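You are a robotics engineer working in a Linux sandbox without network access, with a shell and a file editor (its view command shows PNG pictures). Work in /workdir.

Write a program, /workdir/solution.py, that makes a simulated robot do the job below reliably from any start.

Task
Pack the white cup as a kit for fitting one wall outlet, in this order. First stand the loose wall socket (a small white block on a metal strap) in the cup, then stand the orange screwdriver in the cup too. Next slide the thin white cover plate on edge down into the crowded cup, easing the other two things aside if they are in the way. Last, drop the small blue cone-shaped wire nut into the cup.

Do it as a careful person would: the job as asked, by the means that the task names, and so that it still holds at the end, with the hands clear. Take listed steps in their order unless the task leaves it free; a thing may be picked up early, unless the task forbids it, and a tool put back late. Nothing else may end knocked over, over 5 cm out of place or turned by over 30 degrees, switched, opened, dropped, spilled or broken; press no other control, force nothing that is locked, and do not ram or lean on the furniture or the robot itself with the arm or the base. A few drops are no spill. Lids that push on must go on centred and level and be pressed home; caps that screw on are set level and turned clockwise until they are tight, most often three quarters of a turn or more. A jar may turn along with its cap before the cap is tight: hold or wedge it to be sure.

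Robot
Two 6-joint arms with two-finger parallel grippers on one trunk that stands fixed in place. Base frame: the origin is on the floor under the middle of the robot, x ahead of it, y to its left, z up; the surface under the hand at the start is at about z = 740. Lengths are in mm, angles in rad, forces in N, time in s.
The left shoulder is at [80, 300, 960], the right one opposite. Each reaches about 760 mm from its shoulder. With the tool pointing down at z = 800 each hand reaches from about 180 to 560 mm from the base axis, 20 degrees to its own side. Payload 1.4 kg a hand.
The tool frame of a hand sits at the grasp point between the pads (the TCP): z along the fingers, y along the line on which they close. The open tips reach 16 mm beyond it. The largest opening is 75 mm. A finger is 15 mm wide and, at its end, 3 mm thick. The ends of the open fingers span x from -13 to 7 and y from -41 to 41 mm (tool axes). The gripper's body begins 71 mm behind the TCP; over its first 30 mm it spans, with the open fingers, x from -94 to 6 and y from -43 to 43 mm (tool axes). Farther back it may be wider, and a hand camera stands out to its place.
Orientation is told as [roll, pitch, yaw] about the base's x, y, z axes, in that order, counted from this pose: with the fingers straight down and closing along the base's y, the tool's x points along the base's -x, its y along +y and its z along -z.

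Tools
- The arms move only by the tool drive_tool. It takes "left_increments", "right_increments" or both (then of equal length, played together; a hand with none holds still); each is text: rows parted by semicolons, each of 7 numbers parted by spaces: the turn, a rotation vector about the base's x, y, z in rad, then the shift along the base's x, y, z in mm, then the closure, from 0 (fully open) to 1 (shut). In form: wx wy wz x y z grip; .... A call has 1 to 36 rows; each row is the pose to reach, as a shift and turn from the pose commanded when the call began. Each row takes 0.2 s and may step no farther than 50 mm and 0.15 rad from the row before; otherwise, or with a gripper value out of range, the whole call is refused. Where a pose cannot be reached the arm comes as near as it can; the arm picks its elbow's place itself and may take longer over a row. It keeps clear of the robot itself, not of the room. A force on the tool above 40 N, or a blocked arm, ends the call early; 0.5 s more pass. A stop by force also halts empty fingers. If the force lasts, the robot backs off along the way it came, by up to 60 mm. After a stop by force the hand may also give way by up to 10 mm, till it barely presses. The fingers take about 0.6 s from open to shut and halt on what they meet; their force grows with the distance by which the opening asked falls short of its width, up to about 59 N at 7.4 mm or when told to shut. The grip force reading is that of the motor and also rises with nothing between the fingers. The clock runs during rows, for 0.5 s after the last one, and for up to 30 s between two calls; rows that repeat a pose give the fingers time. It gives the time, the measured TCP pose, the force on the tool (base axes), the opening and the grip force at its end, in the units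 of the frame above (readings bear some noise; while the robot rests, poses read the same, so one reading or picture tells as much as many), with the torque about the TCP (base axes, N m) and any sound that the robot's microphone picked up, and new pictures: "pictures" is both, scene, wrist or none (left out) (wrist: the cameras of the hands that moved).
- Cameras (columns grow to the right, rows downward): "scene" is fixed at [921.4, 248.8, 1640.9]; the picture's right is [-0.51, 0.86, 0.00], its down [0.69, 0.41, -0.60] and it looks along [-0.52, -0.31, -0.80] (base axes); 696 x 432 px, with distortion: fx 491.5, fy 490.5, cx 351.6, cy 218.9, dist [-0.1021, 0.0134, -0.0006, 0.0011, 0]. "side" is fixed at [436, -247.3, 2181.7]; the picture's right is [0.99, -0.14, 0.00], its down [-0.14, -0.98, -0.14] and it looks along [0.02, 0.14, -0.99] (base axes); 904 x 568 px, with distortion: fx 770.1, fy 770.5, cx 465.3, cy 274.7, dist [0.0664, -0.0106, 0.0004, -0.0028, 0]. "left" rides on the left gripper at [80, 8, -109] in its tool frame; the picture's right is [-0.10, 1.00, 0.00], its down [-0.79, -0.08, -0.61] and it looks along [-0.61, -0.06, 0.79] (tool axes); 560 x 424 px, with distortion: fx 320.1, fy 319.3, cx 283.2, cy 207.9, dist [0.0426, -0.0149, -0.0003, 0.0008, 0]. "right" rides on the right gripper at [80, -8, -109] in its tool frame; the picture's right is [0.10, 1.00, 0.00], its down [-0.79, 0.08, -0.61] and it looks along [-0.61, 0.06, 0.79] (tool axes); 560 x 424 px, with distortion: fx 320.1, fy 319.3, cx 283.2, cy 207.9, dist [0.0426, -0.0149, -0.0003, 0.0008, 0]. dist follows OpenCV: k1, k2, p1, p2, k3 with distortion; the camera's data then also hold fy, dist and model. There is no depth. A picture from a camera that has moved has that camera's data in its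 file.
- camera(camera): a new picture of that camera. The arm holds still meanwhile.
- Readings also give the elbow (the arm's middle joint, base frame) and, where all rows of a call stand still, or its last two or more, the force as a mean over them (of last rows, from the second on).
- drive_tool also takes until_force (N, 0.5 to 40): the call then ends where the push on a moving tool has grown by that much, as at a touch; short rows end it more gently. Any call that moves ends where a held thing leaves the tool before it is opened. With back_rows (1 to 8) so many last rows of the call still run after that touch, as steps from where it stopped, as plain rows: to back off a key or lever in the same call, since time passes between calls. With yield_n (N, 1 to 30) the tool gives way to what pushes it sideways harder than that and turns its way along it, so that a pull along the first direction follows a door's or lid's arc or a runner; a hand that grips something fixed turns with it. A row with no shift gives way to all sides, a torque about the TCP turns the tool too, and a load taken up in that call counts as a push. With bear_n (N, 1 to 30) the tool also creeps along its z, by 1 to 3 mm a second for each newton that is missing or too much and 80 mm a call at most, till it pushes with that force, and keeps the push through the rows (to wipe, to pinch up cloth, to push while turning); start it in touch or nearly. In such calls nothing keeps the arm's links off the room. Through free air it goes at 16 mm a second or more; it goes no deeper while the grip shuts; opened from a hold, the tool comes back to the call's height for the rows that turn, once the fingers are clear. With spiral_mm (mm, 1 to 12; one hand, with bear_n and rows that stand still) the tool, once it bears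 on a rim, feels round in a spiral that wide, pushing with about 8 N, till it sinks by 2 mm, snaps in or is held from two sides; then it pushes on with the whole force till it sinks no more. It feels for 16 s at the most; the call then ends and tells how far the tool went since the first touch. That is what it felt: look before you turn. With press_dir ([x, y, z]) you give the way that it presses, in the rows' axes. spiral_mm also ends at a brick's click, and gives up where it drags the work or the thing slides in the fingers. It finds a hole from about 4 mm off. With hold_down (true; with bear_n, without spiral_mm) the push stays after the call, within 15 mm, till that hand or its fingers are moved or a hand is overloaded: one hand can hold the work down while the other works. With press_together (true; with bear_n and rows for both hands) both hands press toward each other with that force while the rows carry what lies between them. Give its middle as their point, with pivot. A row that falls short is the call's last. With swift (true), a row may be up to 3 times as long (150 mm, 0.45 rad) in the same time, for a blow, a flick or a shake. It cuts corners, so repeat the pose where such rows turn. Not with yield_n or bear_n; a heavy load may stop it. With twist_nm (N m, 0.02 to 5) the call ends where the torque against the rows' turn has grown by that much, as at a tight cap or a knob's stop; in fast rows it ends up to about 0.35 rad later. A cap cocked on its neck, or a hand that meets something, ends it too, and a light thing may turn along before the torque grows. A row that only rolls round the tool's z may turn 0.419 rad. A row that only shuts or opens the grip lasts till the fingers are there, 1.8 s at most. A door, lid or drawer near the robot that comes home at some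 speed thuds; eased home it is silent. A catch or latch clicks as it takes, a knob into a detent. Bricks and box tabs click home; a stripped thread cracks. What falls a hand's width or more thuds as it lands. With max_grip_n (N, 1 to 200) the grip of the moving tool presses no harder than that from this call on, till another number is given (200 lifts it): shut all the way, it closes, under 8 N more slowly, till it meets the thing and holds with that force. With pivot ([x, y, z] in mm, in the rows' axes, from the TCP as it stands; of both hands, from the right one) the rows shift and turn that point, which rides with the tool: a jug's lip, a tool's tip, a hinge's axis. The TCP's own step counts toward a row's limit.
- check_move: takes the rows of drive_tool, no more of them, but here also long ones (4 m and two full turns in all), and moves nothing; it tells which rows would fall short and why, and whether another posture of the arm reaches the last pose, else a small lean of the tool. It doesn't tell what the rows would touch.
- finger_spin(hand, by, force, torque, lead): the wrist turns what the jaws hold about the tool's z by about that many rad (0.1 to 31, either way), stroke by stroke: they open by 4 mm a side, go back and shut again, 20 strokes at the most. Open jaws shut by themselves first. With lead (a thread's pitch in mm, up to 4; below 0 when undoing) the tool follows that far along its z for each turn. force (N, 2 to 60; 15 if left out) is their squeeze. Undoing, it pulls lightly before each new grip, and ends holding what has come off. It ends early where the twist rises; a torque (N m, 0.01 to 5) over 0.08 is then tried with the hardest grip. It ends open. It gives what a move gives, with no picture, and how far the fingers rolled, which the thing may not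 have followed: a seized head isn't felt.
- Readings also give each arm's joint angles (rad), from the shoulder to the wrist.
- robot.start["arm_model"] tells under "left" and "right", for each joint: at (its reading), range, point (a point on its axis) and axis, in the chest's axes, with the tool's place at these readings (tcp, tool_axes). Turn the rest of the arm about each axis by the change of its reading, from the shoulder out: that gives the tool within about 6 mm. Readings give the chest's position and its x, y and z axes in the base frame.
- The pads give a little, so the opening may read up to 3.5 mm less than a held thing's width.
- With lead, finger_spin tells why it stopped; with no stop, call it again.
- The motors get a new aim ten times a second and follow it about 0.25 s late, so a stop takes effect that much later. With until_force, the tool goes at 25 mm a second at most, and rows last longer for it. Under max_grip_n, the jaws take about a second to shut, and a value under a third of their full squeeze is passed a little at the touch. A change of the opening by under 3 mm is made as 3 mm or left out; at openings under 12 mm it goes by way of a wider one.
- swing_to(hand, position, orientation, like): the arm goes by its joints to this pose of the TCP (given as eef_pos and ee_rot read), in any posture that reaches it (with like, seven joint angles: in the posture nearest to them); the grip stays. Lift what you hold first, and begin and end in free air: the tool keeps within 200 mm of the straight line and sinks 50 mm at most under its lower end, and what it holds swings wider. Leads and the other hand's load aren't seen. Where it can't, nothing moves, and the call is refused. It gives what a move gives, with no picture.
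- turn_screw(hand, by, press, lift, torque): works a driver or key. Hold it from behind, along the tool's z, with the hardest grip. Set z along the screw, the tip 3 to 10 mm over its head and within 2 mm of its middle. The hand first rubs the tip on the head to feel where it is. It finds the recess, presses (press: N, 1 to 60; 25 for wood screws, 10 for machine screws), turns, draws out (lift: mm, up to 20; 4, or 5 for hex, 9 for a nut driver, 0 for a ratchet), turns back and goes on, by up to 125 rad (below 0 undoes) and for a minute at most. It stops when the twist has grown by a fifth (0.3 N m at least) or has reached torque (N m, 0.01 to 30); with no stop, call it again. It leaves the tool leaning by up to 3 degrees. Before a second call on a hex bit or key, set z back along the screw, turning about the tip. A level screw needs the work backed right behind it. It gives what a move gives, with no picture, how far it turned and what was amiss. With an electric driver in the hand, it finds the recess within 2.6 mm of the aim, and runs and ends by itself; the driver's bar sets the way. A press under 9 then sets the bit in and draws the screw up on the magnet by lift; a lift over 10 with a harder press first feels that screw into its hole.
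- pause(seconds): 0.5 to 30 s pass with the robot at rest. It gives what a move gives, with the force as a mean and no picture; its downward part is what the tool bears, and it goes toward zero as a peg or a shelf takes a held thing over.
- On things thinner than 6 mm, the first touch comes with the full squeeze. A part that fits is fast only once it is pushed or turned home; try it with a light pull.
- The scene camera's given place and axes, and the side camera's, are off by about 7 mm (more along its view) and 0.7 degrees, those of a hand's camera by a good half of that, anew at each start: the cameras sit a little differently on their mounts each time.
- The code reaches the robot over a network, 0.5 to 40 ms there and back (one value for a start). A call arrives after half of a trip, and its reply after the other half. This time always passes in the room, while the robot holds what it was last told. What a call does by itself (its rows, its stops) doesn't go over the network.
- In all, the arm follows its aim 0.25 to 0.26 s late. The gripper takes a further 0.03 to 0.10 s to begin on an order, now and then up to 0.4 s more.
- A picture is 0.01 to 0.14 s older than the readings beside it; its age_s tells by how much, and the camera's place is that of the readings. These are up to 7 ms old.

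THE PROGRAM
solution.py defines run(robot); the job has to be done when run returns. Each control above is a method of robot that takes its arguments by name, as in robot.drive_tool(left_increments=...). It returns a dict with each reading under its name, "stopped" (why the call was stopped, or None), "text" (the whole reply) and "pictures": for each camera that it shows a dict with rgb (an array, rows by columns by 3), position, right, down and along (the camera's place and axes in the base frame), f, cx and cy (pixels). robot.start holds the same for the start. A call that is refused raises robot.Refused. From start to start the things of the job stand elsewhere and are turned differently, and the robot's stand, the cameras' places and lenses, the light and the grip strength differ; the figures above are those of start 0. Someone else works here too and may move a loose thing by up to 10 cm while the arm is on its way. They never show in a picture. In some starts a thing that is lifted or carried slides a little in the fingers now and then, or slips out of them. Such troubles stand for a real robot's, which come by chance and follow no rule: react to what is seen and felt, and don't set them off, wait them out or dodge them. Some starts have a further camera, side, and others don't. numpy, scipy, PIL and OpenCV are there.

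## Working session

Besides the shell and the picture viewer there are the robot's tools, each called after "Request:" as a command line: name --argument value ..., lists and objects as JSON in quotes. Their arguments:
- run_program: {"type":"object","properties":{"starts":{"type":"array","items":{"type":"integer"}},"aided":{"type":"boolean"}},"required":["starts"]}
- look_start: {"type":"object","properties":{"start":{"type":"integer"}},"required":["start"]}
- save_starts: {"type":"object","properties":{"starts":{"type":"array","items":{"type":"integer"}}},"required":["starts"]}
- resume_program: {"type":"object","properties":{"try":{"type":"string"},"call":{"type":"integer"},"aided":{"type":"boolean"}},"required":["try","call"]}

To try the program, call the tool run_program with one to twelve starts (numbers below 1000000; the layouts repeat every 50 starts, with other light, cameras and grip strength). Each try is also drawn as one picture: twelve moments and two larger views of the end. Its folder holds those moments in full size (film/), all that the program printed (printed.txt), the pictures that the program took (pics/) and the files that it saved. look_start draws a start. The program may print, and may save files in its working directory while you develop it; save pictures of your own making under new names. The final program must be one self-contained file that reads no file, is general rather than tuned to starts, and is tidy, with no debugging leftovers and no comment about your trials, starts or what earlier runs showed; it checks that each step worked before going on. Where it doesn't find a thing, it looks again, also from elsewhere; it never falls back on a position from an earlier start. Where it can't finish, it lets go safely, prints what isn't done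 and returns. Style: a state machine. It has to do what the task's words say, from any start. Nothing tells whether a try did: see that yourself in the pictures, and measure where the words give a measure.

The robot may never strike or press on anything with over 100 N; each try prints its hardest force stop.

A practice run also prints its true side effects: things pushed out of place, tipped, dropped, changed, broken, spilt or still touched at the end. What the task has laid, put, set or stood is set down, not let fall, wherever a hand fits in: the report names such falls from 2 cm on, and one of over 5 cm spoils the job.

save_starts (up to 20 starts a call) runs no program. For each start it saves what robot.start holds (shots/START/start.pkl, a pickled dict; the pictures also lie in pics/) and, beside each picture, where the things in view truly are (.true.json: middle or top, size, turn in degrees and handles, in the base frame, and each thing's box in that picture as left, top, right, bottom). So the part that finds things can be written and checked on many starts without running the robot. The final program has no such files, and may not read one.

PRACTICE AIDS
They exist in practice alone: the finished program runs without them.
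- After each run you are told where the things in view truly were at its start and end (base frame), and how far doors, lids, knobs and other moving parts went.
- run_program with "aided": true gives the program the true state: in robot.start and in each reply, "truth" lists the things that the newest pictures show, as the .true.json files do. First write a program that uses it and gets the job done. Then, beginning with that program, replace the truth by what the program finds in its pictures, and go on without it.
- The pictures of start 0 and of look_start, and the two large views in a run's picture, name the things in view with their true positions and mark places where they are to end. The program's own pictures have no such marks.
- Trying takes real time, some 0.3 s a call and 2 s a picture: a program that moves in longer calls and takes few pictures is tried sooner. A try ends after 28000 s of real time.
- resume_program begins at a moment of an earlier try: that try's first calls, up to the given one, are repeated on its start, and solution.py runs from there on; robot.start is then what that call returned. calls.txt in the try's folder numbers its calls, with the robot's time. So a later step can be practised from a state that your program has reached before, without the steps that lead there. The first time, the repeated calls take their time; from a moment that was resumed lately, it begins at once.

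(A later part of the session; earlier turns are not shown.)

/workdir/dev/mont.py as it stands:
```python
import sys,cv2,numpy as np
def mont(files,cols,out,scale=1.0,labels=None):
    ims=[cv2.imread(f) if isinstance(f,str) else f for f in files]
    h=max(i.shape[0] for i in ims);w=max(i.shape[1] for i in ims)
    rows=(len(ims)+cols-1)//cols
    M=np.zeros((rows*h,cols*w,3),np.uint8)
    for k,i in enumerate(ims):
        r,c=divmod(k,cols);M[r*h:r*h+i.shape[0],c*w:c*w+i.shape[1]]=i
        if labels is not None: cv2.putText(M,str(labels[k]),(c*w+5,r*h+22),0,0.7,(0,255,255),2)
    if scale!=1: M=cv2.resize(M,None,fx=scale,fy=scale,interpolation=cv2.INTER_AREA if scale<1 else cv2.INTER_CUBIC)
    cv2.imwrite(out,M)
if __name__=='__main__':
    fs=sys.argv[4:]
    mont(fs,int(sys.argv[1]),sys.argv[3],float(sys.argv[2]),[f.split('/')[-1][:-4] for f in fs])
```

Request:
run_program --starts '[0,4,33,37,35,26,13,5]' --aided true

```text
start 0: the program ran to its end; ended at 354 s after 196 calls; force stops 0; side effects: none; picture: runs/026_start0/film.png
truly, at the start (base frame, mm): unfitted wall receptacle middle [534.0, 245.0, 752.0], turned 89.0 degrees; wash cup top [685.0, -1.0, 744.0], turned -170.0 degrees; cross screwdriver middle [498.0, -368.0, 755.0], turned 60.0 degrees; outlet cover plate middle [466.0, -64.0, 743.0], turned -87.0 degrees; wire nut middle [539.0, 88.0, 752.0], turned -148.0 degrees; flagging tape middle [510.0, -208.0, 755.0], turned -90.0 degrees; pendulum lock middle [589.0, -390.0, 787.0], turned to -0.0 degrees (shut 0.0, open 44.0); laser level switch middle [624.0, -389.0, 841.0], turned to -0.0 degrees (shut 0.0, open 44.0); laser level middle [630.0, -400.0, 787.0], turned -75.0 degrees; stud finder middle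 [470.0, -580.0, 756.0], turned 70.0 degrees; wire nut middle [704.0, 374.0, 755.0], turned -97.0 degrees; stud finder switch middle [455.0, -620.0, 778.0], turned to -0.0 degrees (shut 0.0, open 44.0); wire nut middle [732.0, 342.0, 755.0], turned -87.0 degrees; wire nut middle [704.0, 469.0, 755.0], turned -180.0 degrees; wire nut middle [732.0, 438.0, 755.0], turned -175.0 degrees; electrical box middle [630.0, -580.0, 775.0], turned -40.0 degrees
truly, at the end (base frame, mm): unfitted wall receptacle middle [707.0, -11.0, 795.0], turned 63.0 degrees; wash cup top [688.0, -2.0, 744.0], turned -169.0 degrees; cross screwdriver middle [705.0, 7.0, 833.0], turned -118.0 degrees; outlet cover plate middle [682.0, 2.0, 801.0], turned 63.0 degrees; wire nut middle [670.0, 14.0, 750.0], turned -104.0 degrees; flagging tape middle [510.0, -208.0, 755.0], turned -90.0 degrees; pendulum lock middle [589.0, -390.0, 787.0], turned to -0.0 degrees (shut 0.0, open 44.0); laser level switch middle [624.0, -389.0, 841.0], turned to -0.0 degrees (shut 0.0, open 44.0); stud finder middle [470.0, -580.0, 756.0], turned 70.0 degrees; stud finder switch middle [455.0, -620.0, 778.0], turned to -0.0 degrees (shut 0.0, open 44.0); laser level middle [630.0, -400.0, 787.0], turned -75.0 degrees
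truly, parts that move: pendulum lock turns from 0 (shut) to 44 (open) degrees: -0 at the start, -0 to -0 on the way, -0 at the end; laser level switch turns from 0 (shut) to 44 (open) degrees: -0 at the start, -0 to -0 on the way, -0 at the end; stud finder switch turns from 0 (shut) to 44 (open) degrees: -0 at the start, -0 to -0 on the way, -0 at the end; voltage pen switch turns from 0 (shut) to 44 (open) degrees: -0 at the start, -0 to -0 on the way, -0 at the end; print button slides from 0 (shut) to 3 (open) mm: -0 at the start, -0 to -0 on the way, -0 at the end; label dial turns from 0 (shut) to 120 (open) degrees: 0 at the start, 0 to 0 on the way, 0 at the end; label printer switch turns from 0 (shut) to 44 (open) degrees: 0 at the start, 0 to 0 on the way, 0 at the end
The cup is packed.

start 4: the program ran to its end; ended at 348 s after 192 calls; force stops 0; side effects: none; picture: runs/026_start4/film.png
truly, at the start (base frame, mm): unfitted wall receptacle middle [424.0, 350.0, 752.0], turned -94.0 degrees; wash cup top [448.0, 171.0, 744.0], turned -66.0 degrees; cross screwdriver middle [348.0, -294.0, 755.0], turned 24.0 degrees; outlet cover plate middle [289.0, 11.0, 743.0], turned 172.0 degrees; wire nut middle [398.0, 301.0, 752.0], turned 50.0 degrees; brush cup middle [448.0, 171.0, 795.0], turned -66.0 degrees; laser level switch middle [524.0, -439.0, 841.0], turned to -0.0 degrees (shut 0.0, open 44.0); pendulum lock middle [489.0, -440.0, 787.0], turned to -0.0 degrees (shut 0.0, open 44.0); laser level middle [530.0, -450.0, 787.0], turned -75.0 degrees; wire nut middle [604.0, 324.0, 755.0], turned -97.0 degrees; wire nut middle [632.0, 292.0, 755.0], turned -87.0 degrees; wire nut middle [604.0, 419.0, 755.0], turned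 -180.0 degrees; flagging tape middle [410.0, -58.0, 755.0], turned -90.0 degrees; wire nut middle [632.0, 388.0, 755.0], turned -175.0 degrees; wire nut middle [632.0, 419.0, 755.0], turned -88.0 degrees; wire nut middle [660.0, 261.0, 755.0], turned -171.0 degrees
truly, at the end (base frame, mm): unfitted wall receptacle middle [477.0, 165.0, 795.0], turned -107.0 degrees; wash cup top [456.0, 171.0, 744.0], turned -68.0 degrees; cross screwdriver middle [461.0, 153.0, 833.0], turned 72.0 degrees; outlet cover plate middle [444.0, 174.0, 801.0], turned 73.0 degrees; wire nut middle [475.0, 193.0, 757.0], turned 140.0 degrees; laser level switch middle [524.0, -439.0, 841.0], turned to -0.0 degrees (shut 0.0, open 44.0); pendulum lock middle [489.0, -440.0, 787.0], turned to -0.0 degrees (shut 0.0, open 44.0); laser level middle [530.0, -450.0, 787.0], turned -75.0 degrees; brush cup middle [456.0, 171.0, 795.0], turned -68.0 degrees; stud finder middle [370.0, -630.0, 756.0], turned 70.0 degrees; stud finder switch middle [355.0, -670.0, 778.0], turned to -0.0 degrees (shut 0.0, open 44.0); wire nut middle [604.0, 324.0, 755.0], turned -97.0 degrees; wire nut middle [604.0, 419.0, 755.0], turned -180.0 degrees; flagging tape middle [410.0, -58.0, 755.0], turned -90.0 degrees; nine-volt battery middle [600.0, 500.0, 748.0], turned -77.0 degrees; wire nut middle [632.0, 388.0, 755.0], turned -175.0 degrees
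truly, parts that move: laser level switch turns from 0 (shut) to 44 (open) degrees: -0 at the start, -0 to -0 on the way, -0 at the end; pendulum lock turns from 0 (shut) to 44 (open) degrees: -0 at the start, -0 to -0 on the way, -0 at the end; stud finder switch turns from 0 (shut) to 44 (open) degrees: -0 at the start, -0 to -0 on the way, -0 at the end; voltage pen switch turns from 0 (shut) to 44 (open) degrees: -0 at the start, -0 to -0 on the way, -0 at the end; battery cover turns from 0 (shut) to 110 (open) degrees: -0 at the start, -0 to -0 on the way, -0 at the end
Setback: the fingers did not close on the socket as they should
The cup is packed.

start 33: the program ran to its end; ended at 311 s after 177 calls; force stops 0; side effects: none; picture: runs/026_start33/film.png
truly, at the start (base frame, mm): unfitted wall receptacle middle [628.0, 365.0, 752.0], turned 151.0 degrees; wash cup top [672.0, 43.0, 744.0], turned -107.0 degrees; cross screwdriver middle [532.0, -282.0, 755.0], turned 170.0 degrees; outlet cover plate middle [500.0, 16.0, 743.0], turned 43.0 degrees; wire nut middle [489.0, 192.0, 752.0], turned 41.0 degrees; pendulum lock middle [589.0, -390.0, 787.0], turned to -0.0 degrees (shut 0.0, open 44.0); laser level switch middle [624.0, -389.0, 841.0], turned to -0.0 degrees (shut 0.0, open 44.0); flagging tape middle [568.0, -140.0, 755.0], turned -90.0 degrees; laser level middle [630.0, -400.0, 787.0], turned -75.0 degrees; stud finder middle [470.0, -580.0, 756.0], turned 70.0 degrees; stud finder switch middle [455.0, -620.0, 778.0], turned to -0.0 degrees (shut 0.0, open 44.0); electrical box middle [630.0, -580.0, 775.0], turned -40.0 degrees; nine-volt battery middle [700.0, 550.0, 748.0], turned -77.0 degrees; wire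 nut middle [704.0, 469.0, 755.0], turned -180.0 degrees; battery cover middle [716.0, 660.0, 778.0], turned to -0.0 degrees (shut 0.0, open 110.0)
truly, at the end (base frame, mm): unfitted wall receptacle middle [704.0, 30.0, 796.0], turned -117.0 degrees; wash cup top [683.0, 40.0, 744.0], turned -104.0 degrees; cross screwdriver middle [697.0, 51.0, 833.0], turned -113.0 degrees; outlet cover plate middle [671.0, 46.0, 801.0], turned -116.0 degrees; wire nut middle [676.0, 11.0, 774.0], turned 97.0 degrees; pendulum lock middle [589.0, -390.0, 787.0], turned to -0.0 degrees (shut 0.0, open 44.0); laser level switch middle [624.0, -389.0, 841.0], turned to -0.0 degrees (shut 0.0, open 44.0); stud finder middle [470.0, -580.0, 756.0], turned 70.0 degrees; stud finder switch middle [455.0, -620.0, 778.0], turned to -0.0 degrees (shut 0.0, open 44.0); laser level middle [630.0, -400.0, 787.0], turned -75.0 degrees; flagging tape middle [568.0, -140.0, 755.0], turned -90.0 degrees
truly, parts that move: pendulum lock turns from 0 (shut) to 44 (open) degrees: -0 at the start, -0 to -0 on the way, -0 at the end; laser level switch turns from 0 (shut) to 44 (open) degrees: -0 at the start, -0 to -0 on the way, -0 at the end; stud finder switch turns from 0 (shut) to 44 (open) degrees: -0 at the start, -0 to -0 on the way, -0 at the end; battery cover turns from 0 (shut) to 110 (open) degrees: -0 at the start, -0 to -0 on the way, -0 at the end; voltage pen switch turns from 0 (shut) to 44 (open) degrees: -0 at the start, -0 to -0 on the way, -0 at the end; print button slides from 0 (shut) to 3 (open) mm: -0 at the start, -0 to -0 on the way, -0 at the end; label dial turns from 0 (shut) to 120 (open) degrees: 0 at the start, 0 to 0 on the way, 0 at the end
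The cup is packed.

start 37: the program ran to its end; ended at 357 s after 194 calls; force stops 0; side effects: none; picture: runs/026_start37/film.png
truly, at the start (base frame, mm): unfitted wall receptacle middle [410.0, 219.0, 752.0], turned 93.0 degrees; wash cup top [509.0, 117.0, 744.0], turned -87.0 degrees; cross screwdriver middle [486.0, -282.0, 755.0], turned 8.0 degrees; outlet cover plate middle [332.0, -20.0, 743.0], turned 96.0 degrees; wire nut middle [354.0, 155.0, 752.0], turned -62.0 degrees; laser level switch middle [524.0, -389.0, 841.0], turned to -0.0 degrees (shut 0.0, open 44.0); laser level middle [530.0, -400.0, 787.0], turned -75.0 degrees; flagging tape middle [483.0, -140.0, 755.0], turned -90.0 degrees; brush cup middle [509.0, 117.0, 795.0], turned -87.0 degrees; wire nut middle [604.0, 374.0, 755.0], turned -97.0 degrees; wire nut middle [632.0, 342.0, 755.0], turned -87.0 degrees; wire nut middle [660.0, 311.0, 755.0], turned -171.0 degrees; wire nut middle [604.0, 469.0, 755.0], turned -180.0 degrees; wire nut middle [632.0, 438.0, 755.0], turned -175.0 degrees; stud finder middle [370.0, -580.0, 756.0], turned 70.0 degrees; parts tray middle [660.0, 390.0, 754.0], turned -90.0 degrees
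truly, at the end (base frame, mm): unfitted wall receptacle middle [533.0, 106.0, 795.0], turned 66.0 degrees; wash cup top [513.0, 115.0, 744.0], turned -85.0 degrees; cross screwdriver middle [530.0, 125.0, 833.0], turned -113.0 degrees; outlet cover plate middle [508.0, 117.0, 801.0], turned -113.0 degrees; wire nut middle [499.0, 133.0, 750.0], turned 18.0 degrees; laser level switch middle [524.0, -389.0, 841.0], turned to -0.0 degrees (shut 0.0, open 44.0); pendulum lock middle [489.0, -390.0, 787.0], turned to -0.0 degrees (shut 0.0, open 44.0); laser level middle [530.0, -400.0, 787.0], turned -75.0 degrees; stud finder middle [370.0, -580.0, 756.0], turned 70.0 degrees; stud finder switch middle [355.0, -620.0, 778.0], turned to -0.0 degrees (shut 0.0, open 44.0); flagging tape middle [483.0, -140.0, 755.0], turned -90.0 degrees; brush cup middle [513.0, 115.0, 795.0], turned -85.0 degrees; wire nut middle [604.0, 374.0, 755.0], turned -97.0 degrees; electrical box middle [530.0, -580.0, 775.0], turned -40.0 degrees; wire nut middle [604.0, 469.0, 755.0], turned -180.0 degrees; wire nut middle [632.0, 342.0, 755.0], turned -87.0 degrees
truly, parts that move: laser level switch turns from 0 (shut) to 44 (open) degrees: -0 at the start, -0 to -0 on the way, -0 at the end; stud finder switch turns from 0 (shut) to 44 (open) degrees: -0 at the start, -0 to -0 on the way, -0 at the end; pendulum lock turns from 0 (shut) to 44 (open) degrees: -0 at the start, -0 to -0 on the way, -0 at the end; voltage pen switch turns from 0 (shut) to 44 (open) degrees: -0 at the start, -0 to -0 on the way, -0 at the end; print button slides from 0 (shut) to 3 (open) mm: -0 at the start, -0 to -0 on the way, -0 at the end; label dial turns from 0 (shut) to 120 (open) degrees: 0 at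 the start, 0 to 0 on the way, 0 at the end
The cup is packed.

start 35: the program ran to its end; ended at 249 s after 127 calls; force stops 0; side effects: none; picture: runs/026_start35/film.png
truly, at the start (base frame, mm): unfitted wall receptacle middle [459.0, 255.0, 752.0], turned -31.0 degrees; wash cup top [491.0, 100.0, 744.0], turned -133.0 degrees; cross screwdriver middle [444.0, -241.0, 755.0], turned 93.0 degrees; outlet cover plate middle [452.0, -10.0, 743.0], turned -90.0 degrees; wire nut middle [623.0, 181.0, 752.0], turned 80.0 degrees; pendulum lock middle [589.0, -390.0, 787.0], turned to -0.0 degrees (shut 0.0, open 44.0); brush cup middle [491.0, 100.0, 795.0], turned -133.0 degrees; laser level switch middle [624.0, -389.0, 841.0], turned to -0.0 degrees (shut 0.0, open 44.0); flagging tape middle [542.0, -140.0, 755.0], turned -90.0 degrees; laser level middle [630.0, -400.0, 787.0], turned -75.0 degrees; stud finder middle [470.0, -580.0, 756.0], turned 70.0 degrees; stud finder switch middle [455.0, -620.0, 778.0], turned to -0.0 degrees (shut 0.0, open 44.0); wire nut middle [732.0, 342.0, 755.0], turned -87.0 degrees; wire nut middle [704.0, 469.0, 755.0], turned -180.0 degrees; electrical box middle [630.0, -580.0, 775.0], turned -40.0 degrees; wire nut middle [732.0, 438.0, 755.0], turned -175.0 degrees
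truly, at the end (base frame, mm): unfitted wall receptacle middle [435.0, 145.0, 756.0], turned 147.0 degrees; wash cup top [491.0, 100.0, 744.0], turned -133.0 degrees; cross screwdriver middle [444.0, -241.0, 755.0], turned 93.0 degrees; outlet cover plate middle [452.0, -10.0, 743.0], turned -90.0 degrees; wire nut middle [623.0, 181.0, 752.0], turned 80.0 degrees; pendulum lock middle [589.0, -390.0, 787.0], turned to -0.0 degrees (shut 0.0, open 44.0); laser level switch middle [624.0, -389.0, 841.0], turned to -0.0 degrees (shut 0.0, open 44.0); stud finder middle [470.0, -580.0, 756.0], turned 70.0 degrees; stud finder switch middle [455.0, -620.0, 778.0], turned to -0.0 degrees (shut 0.0, open 44.0); brush cup middle [491.0, 100.0, 795.0], turned -133.0 degrees; laser level middle [630.0, -400.0, 787.0], turned -75.0 degrees; flagging tape middle [542.0, -140.0, 755.0], turned -90.0 degrees
truly, parts that move: pendulum lock turns from 0 (shut) to 44 (open) degrees: -0 at the start, -0 to -0 on the way, -0 at the end; laser level switch turns from 0 (shut) to 44 (open) degrees: -0 at the start, -0 to -0 on the way, -0 at the end; stud finder switch turns from 0 (shut) to 44 (open) degrees: -0 at the start, -0 to -0 on the way, -0 at the end; voltage pen switch turns from 0 (shut) to 44 (open) degrees: -0 at the start, -0 to -0 on the way, -0 at the end
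   STOP 23 stopped in row 5 (left hand): the held thing left the tool; the commanded pose is now the measured one
Setback: the socket slipped out of the left hand
   STOP 37 stopped in row 5 (left hand): the held thing left the tool; the commanded pose is now the measured one
Setback: the socket slipped out of the left hand
Setback: the fingers did not close on the socket as they should
   STOP 71 stopped in row 13 (left hand): the held thing left the tool; the commanded pose is now the measured one
Setback: the socket slipped out of the left hand
Setback: the socket was not found
Setback: the socket was not found
Setback: the socket was not found
Not in the cup: socket, screwdriver, plate, nut

start 26: the program ran to its end; ended at 454 s after 253 calls; force stops 0; side effects: none; picture: runs/026_start26/film.png
truly, at the start (base frame, mm): unfitted wall receptacle middle [450.0, 314.0, 752.0], turned 120.0 degrees; wash cup top [674.0, -34.0, 744.0], turned 158.0 degrees; cross screwdriver middle [421.0, -300.0, 755.0], turned -138.0 degrees; outlet cover plate middle [419.0, -84.0, 743.0], turned 177.0 degrees; wire nut middle [428.0, 121.0, 752.0], turned -19.0 degrees; laser level switch middle [624.0, -389.0, 841.0], turned to -0.0 degrees (shut 0.0, open 44.0); flagging tape middle [544.0, -140.0, 755.0], turned -90.0 degrees; laser level middle [630.0, -400.0, 787.0], turned -75.0 degrees; stud finder middle [470.0, -580.0, 756.0], turned 70.0 degrees; stud finder switch middle [455.0, -620.0, 778.0], turned to -0.0 degrees (shut 0.0, open 44.0); wire nut middle [704.0, 374.0, 755.0], turned -97.0 degrees; wire nut middle [732.0, 342.0, 755.0], turned -87.0 degrees; wire nut middle [704.0, 469.0, 755.0], turned -180.0 degrees; electrical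 box middle [630.0, -580.0, 775.0], turned -40.0 degrees; wire nut middle [732.0, 438.0, 755.0], turned -175.0 degrees; wire nut middle [760.0, 311.0, 755.0], turned -171.0 degrees
truly, at the end (base frame, mm): unfitted wall receptacle middle [698.0, -50.0, 796.0], turned 58.0 degrees; wash cup top [680.0, -39.0, 744.0], turned 162.0 degrees; cross screwdriver middle [697.0, -32.0, 833.0], turned -121.0 degrees; outlet cover plate middle [675.0, -36.0, 801.0], turned -120.0 degrees; pendulum lock middle [589.0, -390.0, 787.0], turned to -0.0 degrees (shut 0.0, open 44.0); laser level switch middle [624.0, -389.0, 841.0], turned to -0.0 degrees (shut 0.0, open 44.0); stud finder middle [470.0, -580.0, 756.0], turned 70.0 degrees; stud finder switch middle [455.0, -620.0, 778.0], turned to -0.0 degrees (shut 0.0, open 44.0); laser level middle [630.0, -400.0, 787.0], turned -75.0 degrees; flagging tape middle [544.0, -140.0, 755.0], turned -90.0 degrees
truly, parts that move: laser level switch turns from 0 (shut) to 44 (open) degrees: -0 at the start, -0 to -0 on the way, -0 at the end; stud finder switch turns from 0 (shut) to 44 (open) degrees: -0 at the start, -0 to -0 on the way, -0 at the end; pendulum lock turns from 0 (shut) to 44 (open) degrees: -0 at the start, -0 to -0 on the way, -0 at the end; voltage pen switch turns from 0 (shut) to 44 (open) degrees: -0 at the start, -0 to -0 on the way, -0 at the end; print button slides from 0 (shut) to 3 (open) mm: -0 at the start, -0 to -0 on the way, -0 at the end; label dial turns from 0 (shut) to 120 (open) degrees: 0 at the start, 0 to 0 on the way, 0 at the end; label printer switch turns from 0 (shut) to 44 (open) degrees: 0 at the start, 0 to 0 on the way, 0 at the end
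   STOP 21 stopped in row 5 (left hand): the held thing left the tool; the commanded pose is now the measured one
Setback: the socket slipped out of the left hand
   STOP 51 stopped in row 5 (left hand): the held thing left the tool; the commanded pose is now the measured one
Setback: the socket slipped out of the left hand
   STOP 173 stopped in row 4 (left hand): the held thing left the tool; the commanded pose is now the measured one
Setback: the plate slipped out of the left hand
The cup is packed.

start 13: the program ran to its end; ended at 332 s after 176 calls; force stops 0; side effects: none; picture: runs/026_start13/film.png
truly, at the start (base frame, mm): unfitted wall receptacle middle [391.0, 567.0, 752.0], turned 35.0 degrees; wash cup top [476.0, 349.0, 744.0], turned 10.0 degrees; cross screwdriver middle [321.0, -116.0, 755.0], turned 82.0 degrees; outlet cover plate middle [331.0, 221.0, 743.0], turned -38.0 degrees; wire nut middle [441.0, 256.0, 752.0], turned -122.0 degrees; pendulum lock middle [489.0, -340.0, 787.0], turned to -0.0 degrees (shut 0.0, open 44.0); laser level switch middle [524.0, -339.0, 841.0], turned to -0.0 degrees (shut 0.0, open 44.0); laser level middle [530.0, -350.0, 787.0], turned -75.0 degrees; stud finder middle [370.0, -530.0, 756.0], turned 70.0 degrees; electrical box middle [530.0, -530.0, 775.0], turned -40.0 degrees; flagging tape middle [410.0, 67.0, 755.0], turned -90.0 degrees; brush cup middle [476.0, 349.0, 795.0], turned 10.0 degrees; nine-volt battery middle [600.0, 600.0, 748.0], turned -77.0 degrees; water jug middle [805.0, -159.0, 869.0], turned -60.0 degrees; battery cover middle [616.0, 710.0, 778.0], turned to -0.0 degrees (shut 0.0, open 110.0); wire nut middle [604.0, 519.0, 755.0], turned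 -180.0 degrees
truly, at the end (base frame, mm): unfitted wall receptacle middle [507.0, 352.0, 795.0], turned -82.0 degrees; wash cup top [485.0, 350.0, 744.0], turned 16.0 degrees; cross screwdriver middle [494.0, 366.0, 833.0], turned -85.0 degrees; outlet cover plate middle [473.0, 349.0, 801.0], turned -86.0 degrees; laser level switch middle [524.0, -339.0, 841.0], turned to -0.0 degrees (shut 0.0, open 44.0); pendulum lock middle [489.0, -340.0, 787.0], turned to -0.0 degrees (shut 0.0, open 44.0); brush cup middle [485.0, 350.0, 795.0], turned 16.0 degrees; stud finder middle [370.0, -530.0, 756.0], turned 70.0 degrees; stud finder switch middle [355.0, -570.0, 778.0], turned to -0.0 degrees (shut 0.0, open 44.0); laser level middle [530.0, -350.0, 787.0], turned -75.0 degrees; electrical box middle [530.0, -530.0, 775.0], turned -40.0 degrees; wire nut middle [604.0, 424.0, 755.0], turned -97.0 degrees; flagging tape middle [410.0, 67.0, 755.0], turned -90.0 degrees; wire nut middle [632.0, 392.0, 755.0], turned -87.0 degrees; wire nut middle [604.0, 519.0, 755.0], turned -180.0 degrees; wire nut middle [632.0, 488.0, 755.0], turned -175.0 degrees
truly, parts that move: pendulum lock turns from 0 (shut) to 44 (open) degrees: -0 at the start, -0 to -0 on the way, -0 at the end; laser level switch turns from 0 (shut) to 44 (open) degrees: -0 at the start, -0 to -0 on the way, -0 at the end; battery cover turns from 0 (shut) to 110 (open) degrees: -0 at the start, -0 to -0 on the way, -0 at the end; voltage pen switch turns from 0 (shut) to 44 (open) degrees: -0 at the start, -0 to -0 on the way, -0 at the end; stud finder switch turns from 0 (shut) to 44 (open) degrees: -0 at the start, -0 to -0 on the way, -0 at the end
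The cup is packed.

start 5: the program ran to its end; ended at 461 s after 256 calls; force stops 0; side effects: none; picture: runs/026_start5/film.png
truly, at the start (base frame, mm): unfitted wall receptacle middle [514.0, 179.0, 752.0], turned -67.0 degrees; wash cup top [580.0, 70.0, 744.0], turned -165.0 degrees; cross screwdriver middle [448.0, -369.0, 755.0], turned 77.0 degrees; outlet cover plate middle [366.0, 3.0, 743.0], turned -63.0 degrees; wire nut middle [457.0, 17.0, 752.0], turned 71.0 degrees; flagging tape middle [460.0, -190.0, 755.0], turned -90.0 degrees; pendulum lock middle [539.0, -390.0, 787.0], turned to -0.0 degrees (shut 0.0, open 44.0); laser level switch middle [574.0, -389.0, 841.0], turned to -0.0 degrees (shut 0.0, open 44.0); laser level middle [580.0, -400.0, 787.0], turned -75.0 degrees; wire nut middle [654.0, 374.0, 755.0], turned -97.0 degrees; stud finder middle [420.0, -580.0, 756.0], turned 70.0 degrees; brush cup middle [580.0, 70.0, 795.0], turned -165.0 degrees; wire nut middle [682.0, 342.0, 755.0], turned -87.0 degrees; stud finder switch middle [405.0, -620.0, 778.0], turned to -0.0 degrees (shut 0.0, open 44.0); wire nut middle [654.0, 469.0, 755.0], turned -180.0 degrees; wire nut middle [710.0, 311.0, 755.0], turned -171.0 degrees
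truly, at the end (base frame, mm): unfitted wall receptacle middle [604.0, 57.0, 796.0], turned -116.0 degrees; wash cup top [584.0, 67.0, 744.0], turned -161.0 degrees; cross screwdriver middle [601.0, 76.0, 833.0], turned -117.0 degrees; outlet cover plate middle [578.0, 70.0, 801.0], turned 65.0 degrees; laser level switch middle [574.0, -389.0, 841.0], turned to -0.0 degrees (shut 0.0, open 44.0); pendulum lock middle [539.0, -390.0, 787.0], turned to -0.0 degrees (shut 0.0, open 44.0); flagging tape middle [460.0, -190.0, 755.0], turned -90.0 degrees; stud finder middle [420.0, -580.0, 756.0], turned 70.0 degrees; laser level middle [580.0, -400.0, 787.0], turned -75.0 degrees; stud finder switch middle [405.0, -620.0, 778.0], turned to -0.0 degrees (shut 0.0, open 44.0); electrical box middle [580.0, -580.0, 775.0], turned -40.0 degrees; wire nut middle [654.0, 374.0, 755.0], turned -97.0 degrees; wire nut middle [654.0, 469.0, 755.0], turned -180.0 degrees
truly, parts that move: pendulum lock turns from 0 (shut) to 44 (open) degrees: -0 at the start, -0 to -0 on the way, -0 at the end; laser level switch turns from 0 (shut) to 44 (open) degrees: -0 at the start, -0 to -0 on the way, -0 at the end; stud finder switch turns from 0 (shut) to 44 (open) degrees: -0 at the start, -0 to -0 on the way, -0 at the end; voltage pen switch turns from 0 (shut) to 44 (open) degrees: -0 at the start, -0 to -0 on the way, -0 at the end; print button slides from 0 (shut) to 3 (open) mm: -0 at the start, -0 to -0 on the way, -0 at the end; label dial turns from 0 (shut) to 120 (open) degrees: 0 at the start, 0 to 0 on the way, 0 at the end
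Setback: the fingers did not close on the plate as they should
Setback: the fingers did not close on the plate as they should
Setback: the fingers did not close on the plate as they should
The cup is packed.
```

```bash
cd /workdir; sed -e 's/  */ /g; s/\[ /[/g' runs/026_start35/trace.txt | grep -v "see \(cup\|plate\|nut\|screw\)" | cut -c1-150 | head -75; echo; sed -e 's/  */ /g; s/\[ /[/g' runs/026_start26/trace.txt | grep "grasp\|gripped\|STOP\|choose [0-9]" | cut -c1-150
```

```text
 0 0s begin socket
 0 0s survey socket
 4 7s find_cup socket
 8 21s locate socket
 #11 see socket 0.81/1.00 pre [1.4 5.8 -5.6] err [-1.7 4. ]
 11 29s choose socket
 #11 choose 1.26 ('left', array([-51., 0., 13.]), 71) None
 11 29s approach socket
 #13 see socket 0.84/0.88 pre [-0.1 -3.2 -2.1] err [-2.1 1.8]
 13 34s grasp socket
 #15 see socket 0.81/0.75 pre [-1. -2.9 -0.5] err [-2.7 0.2]
 #21 at grasp off [0.9 1.3 -1. ] z 1.3 [-3.2, -1.3, 2.1]
 #22 gripped 17.2 26.1
 STOP 23 stopped in row 5 (left hand): the held thing left the tool; the commanded pose is now the measured one
Setback: the socket slipped out of the left hand
 23 46s recover socket
 26 54s locate socket
 #28 see socket 0.77/1.00 pre [6.4 0.8 -1.8] err [-0. 0.7]
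 28 57s choose socket
 #28 choose 1.35 ('left', array([-53., 0., 14.]), 62) None
 28 57s approach socket
 #30 see socket 0.73/0.95 pre [3.1 -2.4 -2.7] err [2.3 -0.4]
 30 63s grasp socket
 #32 see socket 0.66/0.89 pre [0.3 1.3 0.1] err [2.7 0.4]
 #35 at grasp off [-0.4 0.4 -0.1] z -0.1 [-0.1, 1.0, 1.4]
 #36 gripped 17.0 25.8
 STOP 37 stopped in row 5 (left hand): the held thing left the tool; the commanded pose is now the measured one
Setback: the socket slipped out of the left hand
 37 73s recover socket
 40 83s locate socket
 #42 see socket 0.74/1.00 pre [1. 0. -0.1] err [-0.6 0.9]
 42 86s choose socket
 #42 choose 1.26 ('left', array([-51., 0., 13.]), 71) None
 42 86s approach socket
 #44 see socket 0.81/0.88 pre [-3.5 0.2 -0.3] err [-2.6 0.6]
 44 90s grasp socket
 #46 MISS socket 20 ['0.28', '0.28']
 #52 at grasp off [0.1 -0.7 -2.7] z 2.6 [-0.3, 0.1, 1.4]
 #53 gripped 0.0 32.1
Setback: the fingers did not close on the socket as they should
 55 104s recover socket
 56 110s locate socket
 #58 see socket 0.83/0.81 pre [-44. 49.9 0.6] err [1.8 0.9]
 58 113s choose socket
 #58 choose 1.37 ('left', array([-53., 0., 14.]), 62) None
 58 113s approach socket
 #60 see socket 0.75/0.94 pre [2.3 0.1 0. ] err [3.4 0.9]
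 60 119s grasp socket
 #62 see socket 0.63/0.88 pre [-0.5 0.1 0.7] err [3.4 1. ]
 #68 at grasp off [1. 0.8 -0.2] z 0.7 [-2.1, 0.5, 1.4]
 #69 gripped 17.2 27.0
 70 131s carry socket
 STOP 71 stopped in row 13 (left hand): the held thing left the tool; the commanded pose is now the measured one
Setback: the socket slipped out of the left hand
 71 134s recover socket
 74 140s locate socket
 #76 MISS socket 140 ['0.43', '0.43']
 #78 MISS socket 140 ['0.37', '0.31']
 78 146s survey socket
Setback: the socket was not found
 92 174s recover socket
 93 178s locate socket
 93 178s survey socket
 #103 MISS socket 140 ['0.48', '0.45']
 #105 MISS socket 140 ['0.47', '0.47']
Setback: the socket was not found
110 210s recover socket
111 215s locate socket
111 215s survey socket
 #121 MISS socket 140 ['0.37', '0.34']
Setback: the socket was not found
126 245s finish socket
Not in the cup: socket, screwdriver, plate, nut

 #11 choose 0.99 ('left', array([-0., 0., 7.]), 90) [457.3 310. 752.3]
 13 30s grasp socket
 #19 at grasp off [1.7 1.9 0.5] z -0.6 [-4.7, -1.3, 1.8]
 #20 gripped 32.5 33.6
 STOP 21 stopped in row 5 (left hand): the held thing left the tool; the commanded pose is now the measured one
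 #26 choose 0.99 ('left', array([-0., 0., 7.]), 90) [465.7 310. 752.3]
 28 56s grasp socket
 #32 at grasp off [0.2 -1. -0.7] z 0.7 [-1.2, 0.4, 1.8]
 #33 gripped 32.5 32.3
 #42 choose 1.38 ('left', array([-51., 0., 13.]), 71) None
 44 83s grasp socket
 #49 at grasp off [-0.3 -0.4 2. ] z -2.0 [-5.3, -1.6, 1.6]
 #50 gripped 17.2 27.3
 STOP 51 stopped in row 5 (left hand): the held thing left the tool; the commanded pose is now the measured one
 #56 choose 1.38 ('left', array([-51., 0., 13.]), 71) None
 #58 choose 1.37 ('left', array([-51., 0., 13.]), 71) None
 61 118s grasp socket
 #68 at grasp off [-0.3 -0.5 2.3] z -2.3 [-5.1, 0.8, 3.4]
 #69 gripped 17.2 26.8
 #97 choose 1.29 ('right', array([-7., 0., 4.]), 90) None
 99 182s grasp screwdriver
 #106 at grasp off [0.1 -0.2 -1.4] z 1.4 [-5.3, -0.9, 2.5]
 #107 gripped 26.5 42.4
 #118 gripped 30.4 43.6
 #140 choose 0.97 ('right', array([-0., 0., 13.]), 90) [415.7 -20. 743. ]
143 272s grasp plate
 #152 at grasp off [0.2 -1.3 -7.9] z 7.9 [-6.7, -3.9, 2.1]
 #153 at grasp off [-1. -5.6 0.1] z -0.1 [-1.6, -0.4, 3.5]
 #154 gripped 69.2 26.1
 #161 choose 1.37 ('left', array([-55., 0., 17.]), 66) None
164 309s grasp plate
 #170 at grasp off [1.5 2.7 -7.2] z 7.2 [2.9, -9.6, -2.1]
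 #171 at grasp off [0.8 -1.9 -0.7] z 1.0 [0.9, -4.5, 3.5]
 #172 gripped 69.2 26.5
 STOP 173 stopped in row 4 (left hand): the held thing left the tool; the commanded pose is now the measured one
 #178 choose 1.37 ('left', array([-55., 0., 17.]), 66) None
180 343s grasp plate
 #189 at grasp off [2.7 -1.5 -7.8] z 8.2 [3.0, -6.1, -1.9]
 #190 at grasp off [-0.4 -5.3 -1.5] z 1.3 [-1.8, 5.1, 3.3]
 #191 gripped 68.9 26.9
 #222 choose 1.40 ('left', array([9., 0., 10.]), 125) None
224 412s grasp nut
 #233 at grasp off [-1.7 0.1 -0.6] z 1.5 [-1.1, -0.2, 2.0]
 #234 gripped 13.5 16.4
```

View /workdir/runs/026_start35/film.png

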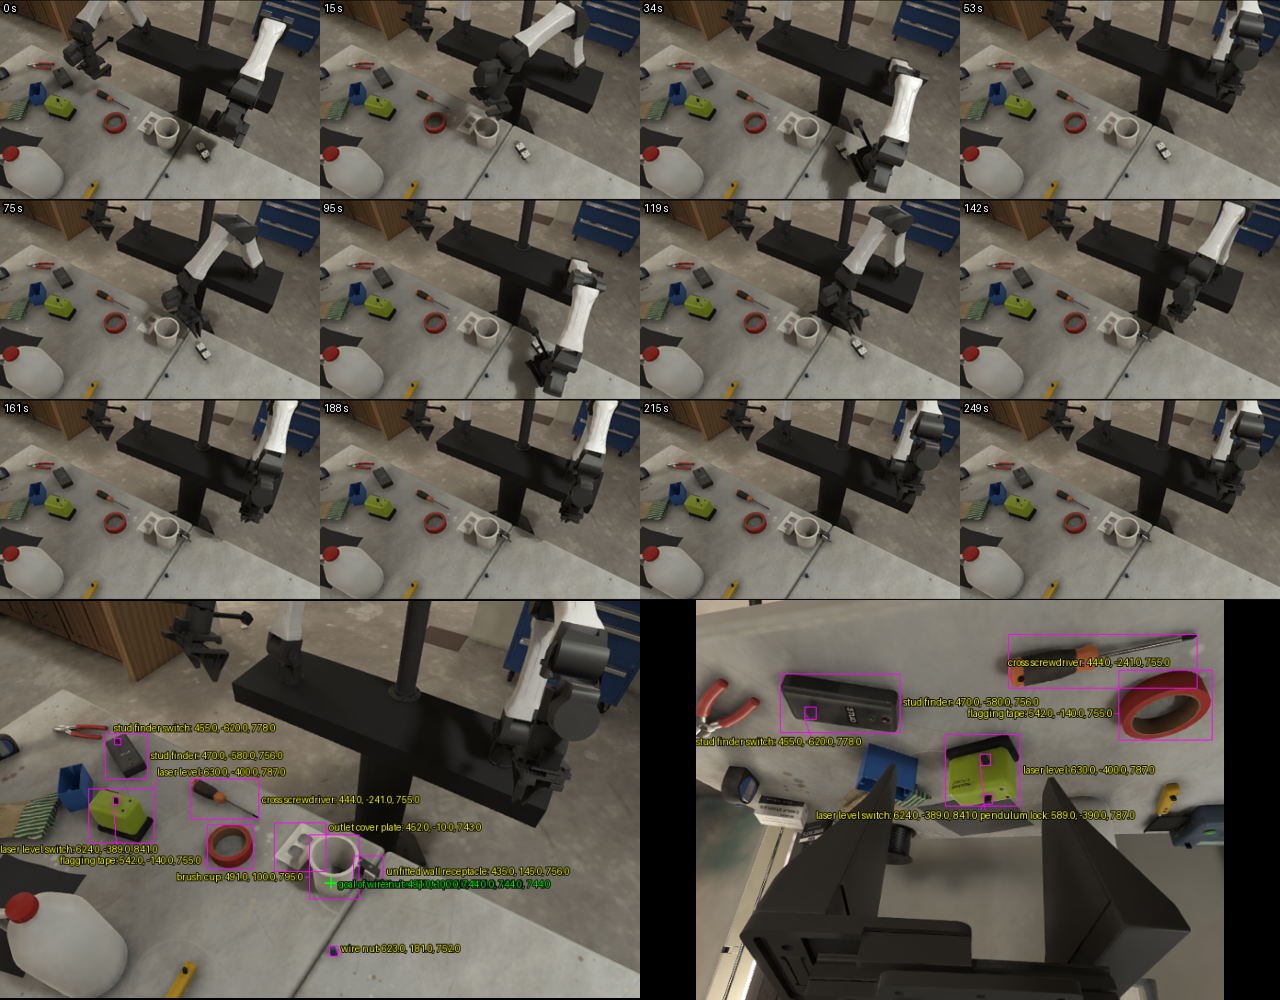

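```bash
cd /workdir; sed -e 's/  */ /g; s/\[ /[/g' runs/026_start5/trace.txt | sed -n '/locate plate/,/carry plate/p' | grep -v "see \(cup\|nut\|screw\)\|[0-9]s " | cut -c1-130 | head -50; sed -e 's/  */ /g; s/\[ /[/g' runs/026_start4/trace.txt | sed -n '1,/carry socket/p' | grep  "see socket\|MISS\|grip\|at grasp\|choose [0-9]" | cut -c1-130; ls runs/026_start35/pics | tr '\n' ' '; cat dev/rl.py; cat dev/seq.py
```

```text
 #111 see plate 0.85/0.82 pre [5.2 -19.4 -0.6] err [-0.5 0.8]
 #111 choose 0.98 ('right', array([-0., 0., 13.]), 90) [368.9 40. 743. ]
 #114 see plate 0.82/1.00 pre [1.4 -0.8 5.7] err [0.8 1.7]
 #117 see plate 0.79/1.00 pre [0.2 -0.3 3.1] err [0.3 1.9]
 #121 at grasp off [-0.4 5.1 -7.2] z 7.3 [4.4, 6.8, -0.6]
 #122 at grasp off [-0.3 -0.7 -5.7] z 5.7 [2.9, 4.5, 5.8]
 #123 gripped 0.0 1.8
Setback: the fingers did not close on the plate as they should
 #128 see plate 0.81/0.90 pre [-7.3 12.9 -0.9] err [1.1 0.6]
 #128 choose 0.99 ('right', array([-0., 0., 13.]), 90) [362.4 40. 743. ]
 #131 see plate 0.83/1.00 pre [-1.1 1.8 1.4] err [0. 1.9]
 #134 see plate 0.80/1.00 pre [0.4 -1. 1.6] err [-0.1 1.6]
 #139 at grasp off [-1.2 -0.7 -7.6] z 7.6 [2.5, 3.8, -2.0]
 #140 at grasp off [-1.3 -2.9 -0.8] z 0.8 [2.3, 3.1, 3.9]
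 #141 gripped 69.0 31.4
 #147 shifted off [2.7 0.6 -2.1] z 2.1 [1.7, 1.1, -1.0]
 #149 choose 1.38 ('left', array([-55., 0., 17.]), 66) None
 #152 see plate 0.92/0.86 pre [2. -1.7 -0.6] err [2.1 2.5]
 #156 see plate 0.92/0.78 pre [1.4 0.4 0.7] err [2.1 2.7]
 #163 at grasp off [3. 0.6 -10.7] z 11.0 [-2.5, 5.0, 0.8]
 #164 at grasp off [1.1 4.6 -4. ] z 4.1 [-0.8, 3.3, 2.8]
 #165 gripped 0.0 11.2
Setback: the fingers did not close on the plate as they should
 #170 see plate 0.91/0.96 pre [-7.1 7.3 -0.8] err [-0.2 1.3]
 #170 choose 1.38 ('left', array([-55., 0., 17.]), 66) None
 #172 see plate 0.92/0.86 pre [2.3 1.2 -1.1] err [0.7 1.6]
 #175 see plate 0.92/0.78 pre [1.3 -0. -0.2] err [0.9 1.6]
 #182 at grasp off [4.6 0.4 -9.5] z 10.5 [-3.2, 4.0, 1.8]
 #183 at grasp off [2.3 5.3 -3.9] z 4.5 [-2.2, 1.3, 3.9]
 #184 gripped 0.0 5.3
Setback: the fingers did not close on the plate as they should
 #189 see plate 0.88/0.96 pre [-8.3 9.3 -1. ] err [-0.8 0.3]
 #189 choose 1.38 ('left', array([-55., 0., 17.]), 66) None
 #191 see plate 0.92/0.86 pre [2. 0.6 -0.5] err [0. 0.5]
 #193 see plate 0.92/0.76 pre [1.1 0.2 -0.5] err [0.3 0.6]
 #196 at grasp off [3.5 -1.6 -6.5] z 7.3 [3.8, -5.1, -2.4]
 #197 at grasp off [0.6 -5.6 0.7] z -0.3 [0.6, -3.0, 2.2]
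 #198 gripped 69.0 32.0
 #11 see socket 0.65/1.00 pre [11.6 9.2 -5.3] err [0.2 0.2]
 #11 choose 0.57 ('left', array([-3., 0., 9.]), 80) [433.1 370. 752.3]
 #13 see socket 0.58/1.00 pre [-3. 2.1 -4.9] err [-0.6 1.3]
 #15 MISS socket 20 ['0.23', '0.23']
 #19 at grasp off [2.2 -0.5 -7.3] z 7.5 [-3.6, -1.2, 5.7]
 #20 gripped 0.0 10.1
 #25 see socket 0.81/0.74 pre [71.3 35.4 -10.7] err [0.3 4. ]
 #25 choose 0.97 ('left', array([-0., 0., 7.]), 90) [433.1 400. 752.3]
 #27 see socket 0.67/1.00 pre [0.6 -1.1 -0.5] err [0.5 2.5]
 #29 see socket 0.80/1.00 pre [1.4 -1.5 -0.7] err [0.8 1.6]
 #33 at grasp off [-0.1 0.6 -0.7] z 0.7 [-1.6, -0.2, 3.5]
 #34 gripped 32.4 30.7
 #41 choose 1.38 ('left', array([-53., 0., 14.]), 62) None
 #43 see socket 0.82/0.94 pre [-4. -3.9 -3.7] err [1.7 1.4]
 #45 see socket 0.81/0.89 pre [0. -0.2 -2.2] err [2. 1.5]
 #47 at grasp off [0.3 0.9 -0. ] z 0.2 [-5.0, -4.5, 1.9]
 #48 gripped 17.3 30.7
000_left.json 000_left.png 000_right.json 000_right.png 000_scene.json 000_scene.png 000_side.json 000_side.png 004_scene.json 004_scene.png 005_side.json 005_side.png 008_left.json 008_left.png 011_right.json 011_right.png 015_left.json 015_left.png 018_left.json 018_left.png 020_left.json 020_left.png 036_left.json 036_left.png 039_left.json 039_left.png 041_left.json 041_left.png 054_left.json 054_left.png 057_left.json 057_left.png 059_left.json 059_left.png 074_left.json 074_left.png 077_left.json 077_left.png 079_left.json 079_left.png 096_left.json 096_left.png 098_left.json 098_left.png 101_scene.json 101_scene.png 102_side.json 102_side.png 104_left.json 104_left.png 107_left.json 107_left.png 109_left.json 109_left.png 113_right.json 113_right.png 115_right.json 115_right.png 117_scene.json 117_scene.png 118_side.json 118_side.png 120_left.json 120_left.png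 123_left.json 123_left.png 125_left.json 125_left.png 127_left.json 127_left.png 130_left.json 130_left.png 133_right.json 133_right.png 136_right.json 136_right.png 138_scene.json 138_scene.png 139_side.json 139_side.png 141_left.json 141_left.png 143_left.json 143_left.png 146_left.json 146_left.png 148_left.json 148_left.png 152_right.json 152_right.png 154_right.json 154_right.png """helpers to read practice logs"""
import sys,pickle;sys.path.insert(0,'/workdir/dev')
exec(open('/workdir/dev/sol.py').read());exec(open('/workdir/dev/x_common.py').read())
from mont import mont
def overlay(pic,v,rows,pad=25,size=420,dots=True,box=None):
    px,n=v.edges(rows);a=v.agreement(rows,px,n,v.field(0));sh=v.shows(rows[:,:3])
    h,w=pic['rgb'].shape[:2]
    lo=np.clip(px.min(0)-pad,0,[w-20,h-20]).astype(int);hi=np.clip(px.max(0)+pad,lo+20,[w,h]).astype(int)
    if box: lo,hi=np.array(box[:2]),np.array(box[2:])
    im=(255*(pic['rgb'][lo[1]:hi[1],lo[0]:hi[0],::-1]/255)**.7).astype(np.uint8);k=size/max(im.shape[:2])
    im=cv2.resize(im,None,fx=k,fy=k,interpolation=cv2.INTER_CUBIC)
    for p,s,q in zip((px-lo+.5)*k-.5,a,sh):
        if dots: cv2.circle(im,(int(round(p[0])),int(round(p[1]))),1,(255,0,0) if not q else (0,220,0) if s>.4 else (0,200,255) if s>-.2 else (0,0,255),-1)
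    return im
def rdp(r,s):
    a,p,y=r[s+'_ee_rot'];return Pose(r[s+'_eef_pos'],about_z(y)@about_y(p)@about_x(a)@FINGERS_DOWN)
class Run:
    def __init__(s,name):
        s.name=name;s.L=pickle.load(open('/workdir/runs/%s/log.pkl'%name,'rb'));s.S=pickle.load(open('/workdir/runs/%s/snaps.pkl'%name,'rb'));s.T=open('/workdir/runs/%s/trace.txt'%name).read().split('\n')
    def state(s,i):
        k=[k for k in s.S if k[0]<=i][-1];return loads(s.S[k])
    def hand(s,side,i):
        _,J,H,*_=s.state(i);h=Hand.__new__(Hand);h.__dict__.update(H[side]);h.bench=J['bench'];h.J=J
        for k,kw,r in s.L[:i+1]:
            if k=='drive_tool': h.take_readings(r)
            if k=='camera' and kw['camera']==side: h.picture=r['pictures'][side];h.read=camera_pose(h.picture)@h.given_mount.inverse()
        return h
    def truth(s,i,name):
        for k,kw,r in s.L[i::-1]:
            for t in r.get('truth') or []:
                c=t.get('centre',t.get('top'))
                if TN.get(t['name'])==name and not(name=='nut' and 753.5<c[2]<757 and c[0]>590 and c[1]>240): return t
    def calls(s,tag):
        return [int(l.split()[0][1:]) for l in s.T if l.strip().startswith('#') and l.split()[1]==tag]
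    def name_at(s,i): return s.state(i)[1]['todo'][0]
"""seq.py RUN a b names: truth per call, in the cup's frame (or base with -b)"""
exec(open('/workdir/dev/rl.py').read())
run,a,b=sys.argv[1],int(sys.argv[2]),int(sys.argv[3]);names=[n for n in sys.argv[4:] if n!='-b'];base='-b' in sys.argv
R=Run(run);off=min(k[0] for k in R.S);f=R.state(a+off)[1]['facing']
for i in range(a,b+1):
    k,kw,r=R.L[i];T={}
    for t in r.get('truth') or []:
        c=t.get('centre',t.get('top'))
        if not(TN.get(t['name'])=='nut' and 753.5<c[2]<757 and c[0]>590 and c[1]>240): T[TN.get(t['name'])]=t
    c=R.truth(i,'cup');cp=c.get('top',c.get('centre'));C=Pose() if base else Pose([*cp[:2],FLOOR],about_z(f)).inverse();o='%d %.1fs %s cup %s'%(i,r['clock'] if 'clock' in r else 0,k[:3]+('L' if 'left_increments' in kw else ''),np.array(cp).astype(int))
    if k=='drive_tool':
        s='left' if 'left_increments' in kw else 'right';o+=' op %.0f tcp %s f %s'%(r[s+'_opening'],(C@r[s+'_eef_pos']).round().astype(int),np.round(r[s+'_ft_force']).astype(int))
        if 'heard' in r['text']: o+=' '+re.search('heard[^\n]*',r['text']).group()
    for n in names:
        if n in T: o+=' | %s %s y%d t%s'%(n[:3],(C@T[n]['centre']).round().astype(int),T[n]['yaw'],T[n].get('tilt'))+(' h%s'%(C@T[n]['handles'][0]).round().astype(int) if T[n].get('handles') and n=='screwdriver' else '')
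    print(o)
```

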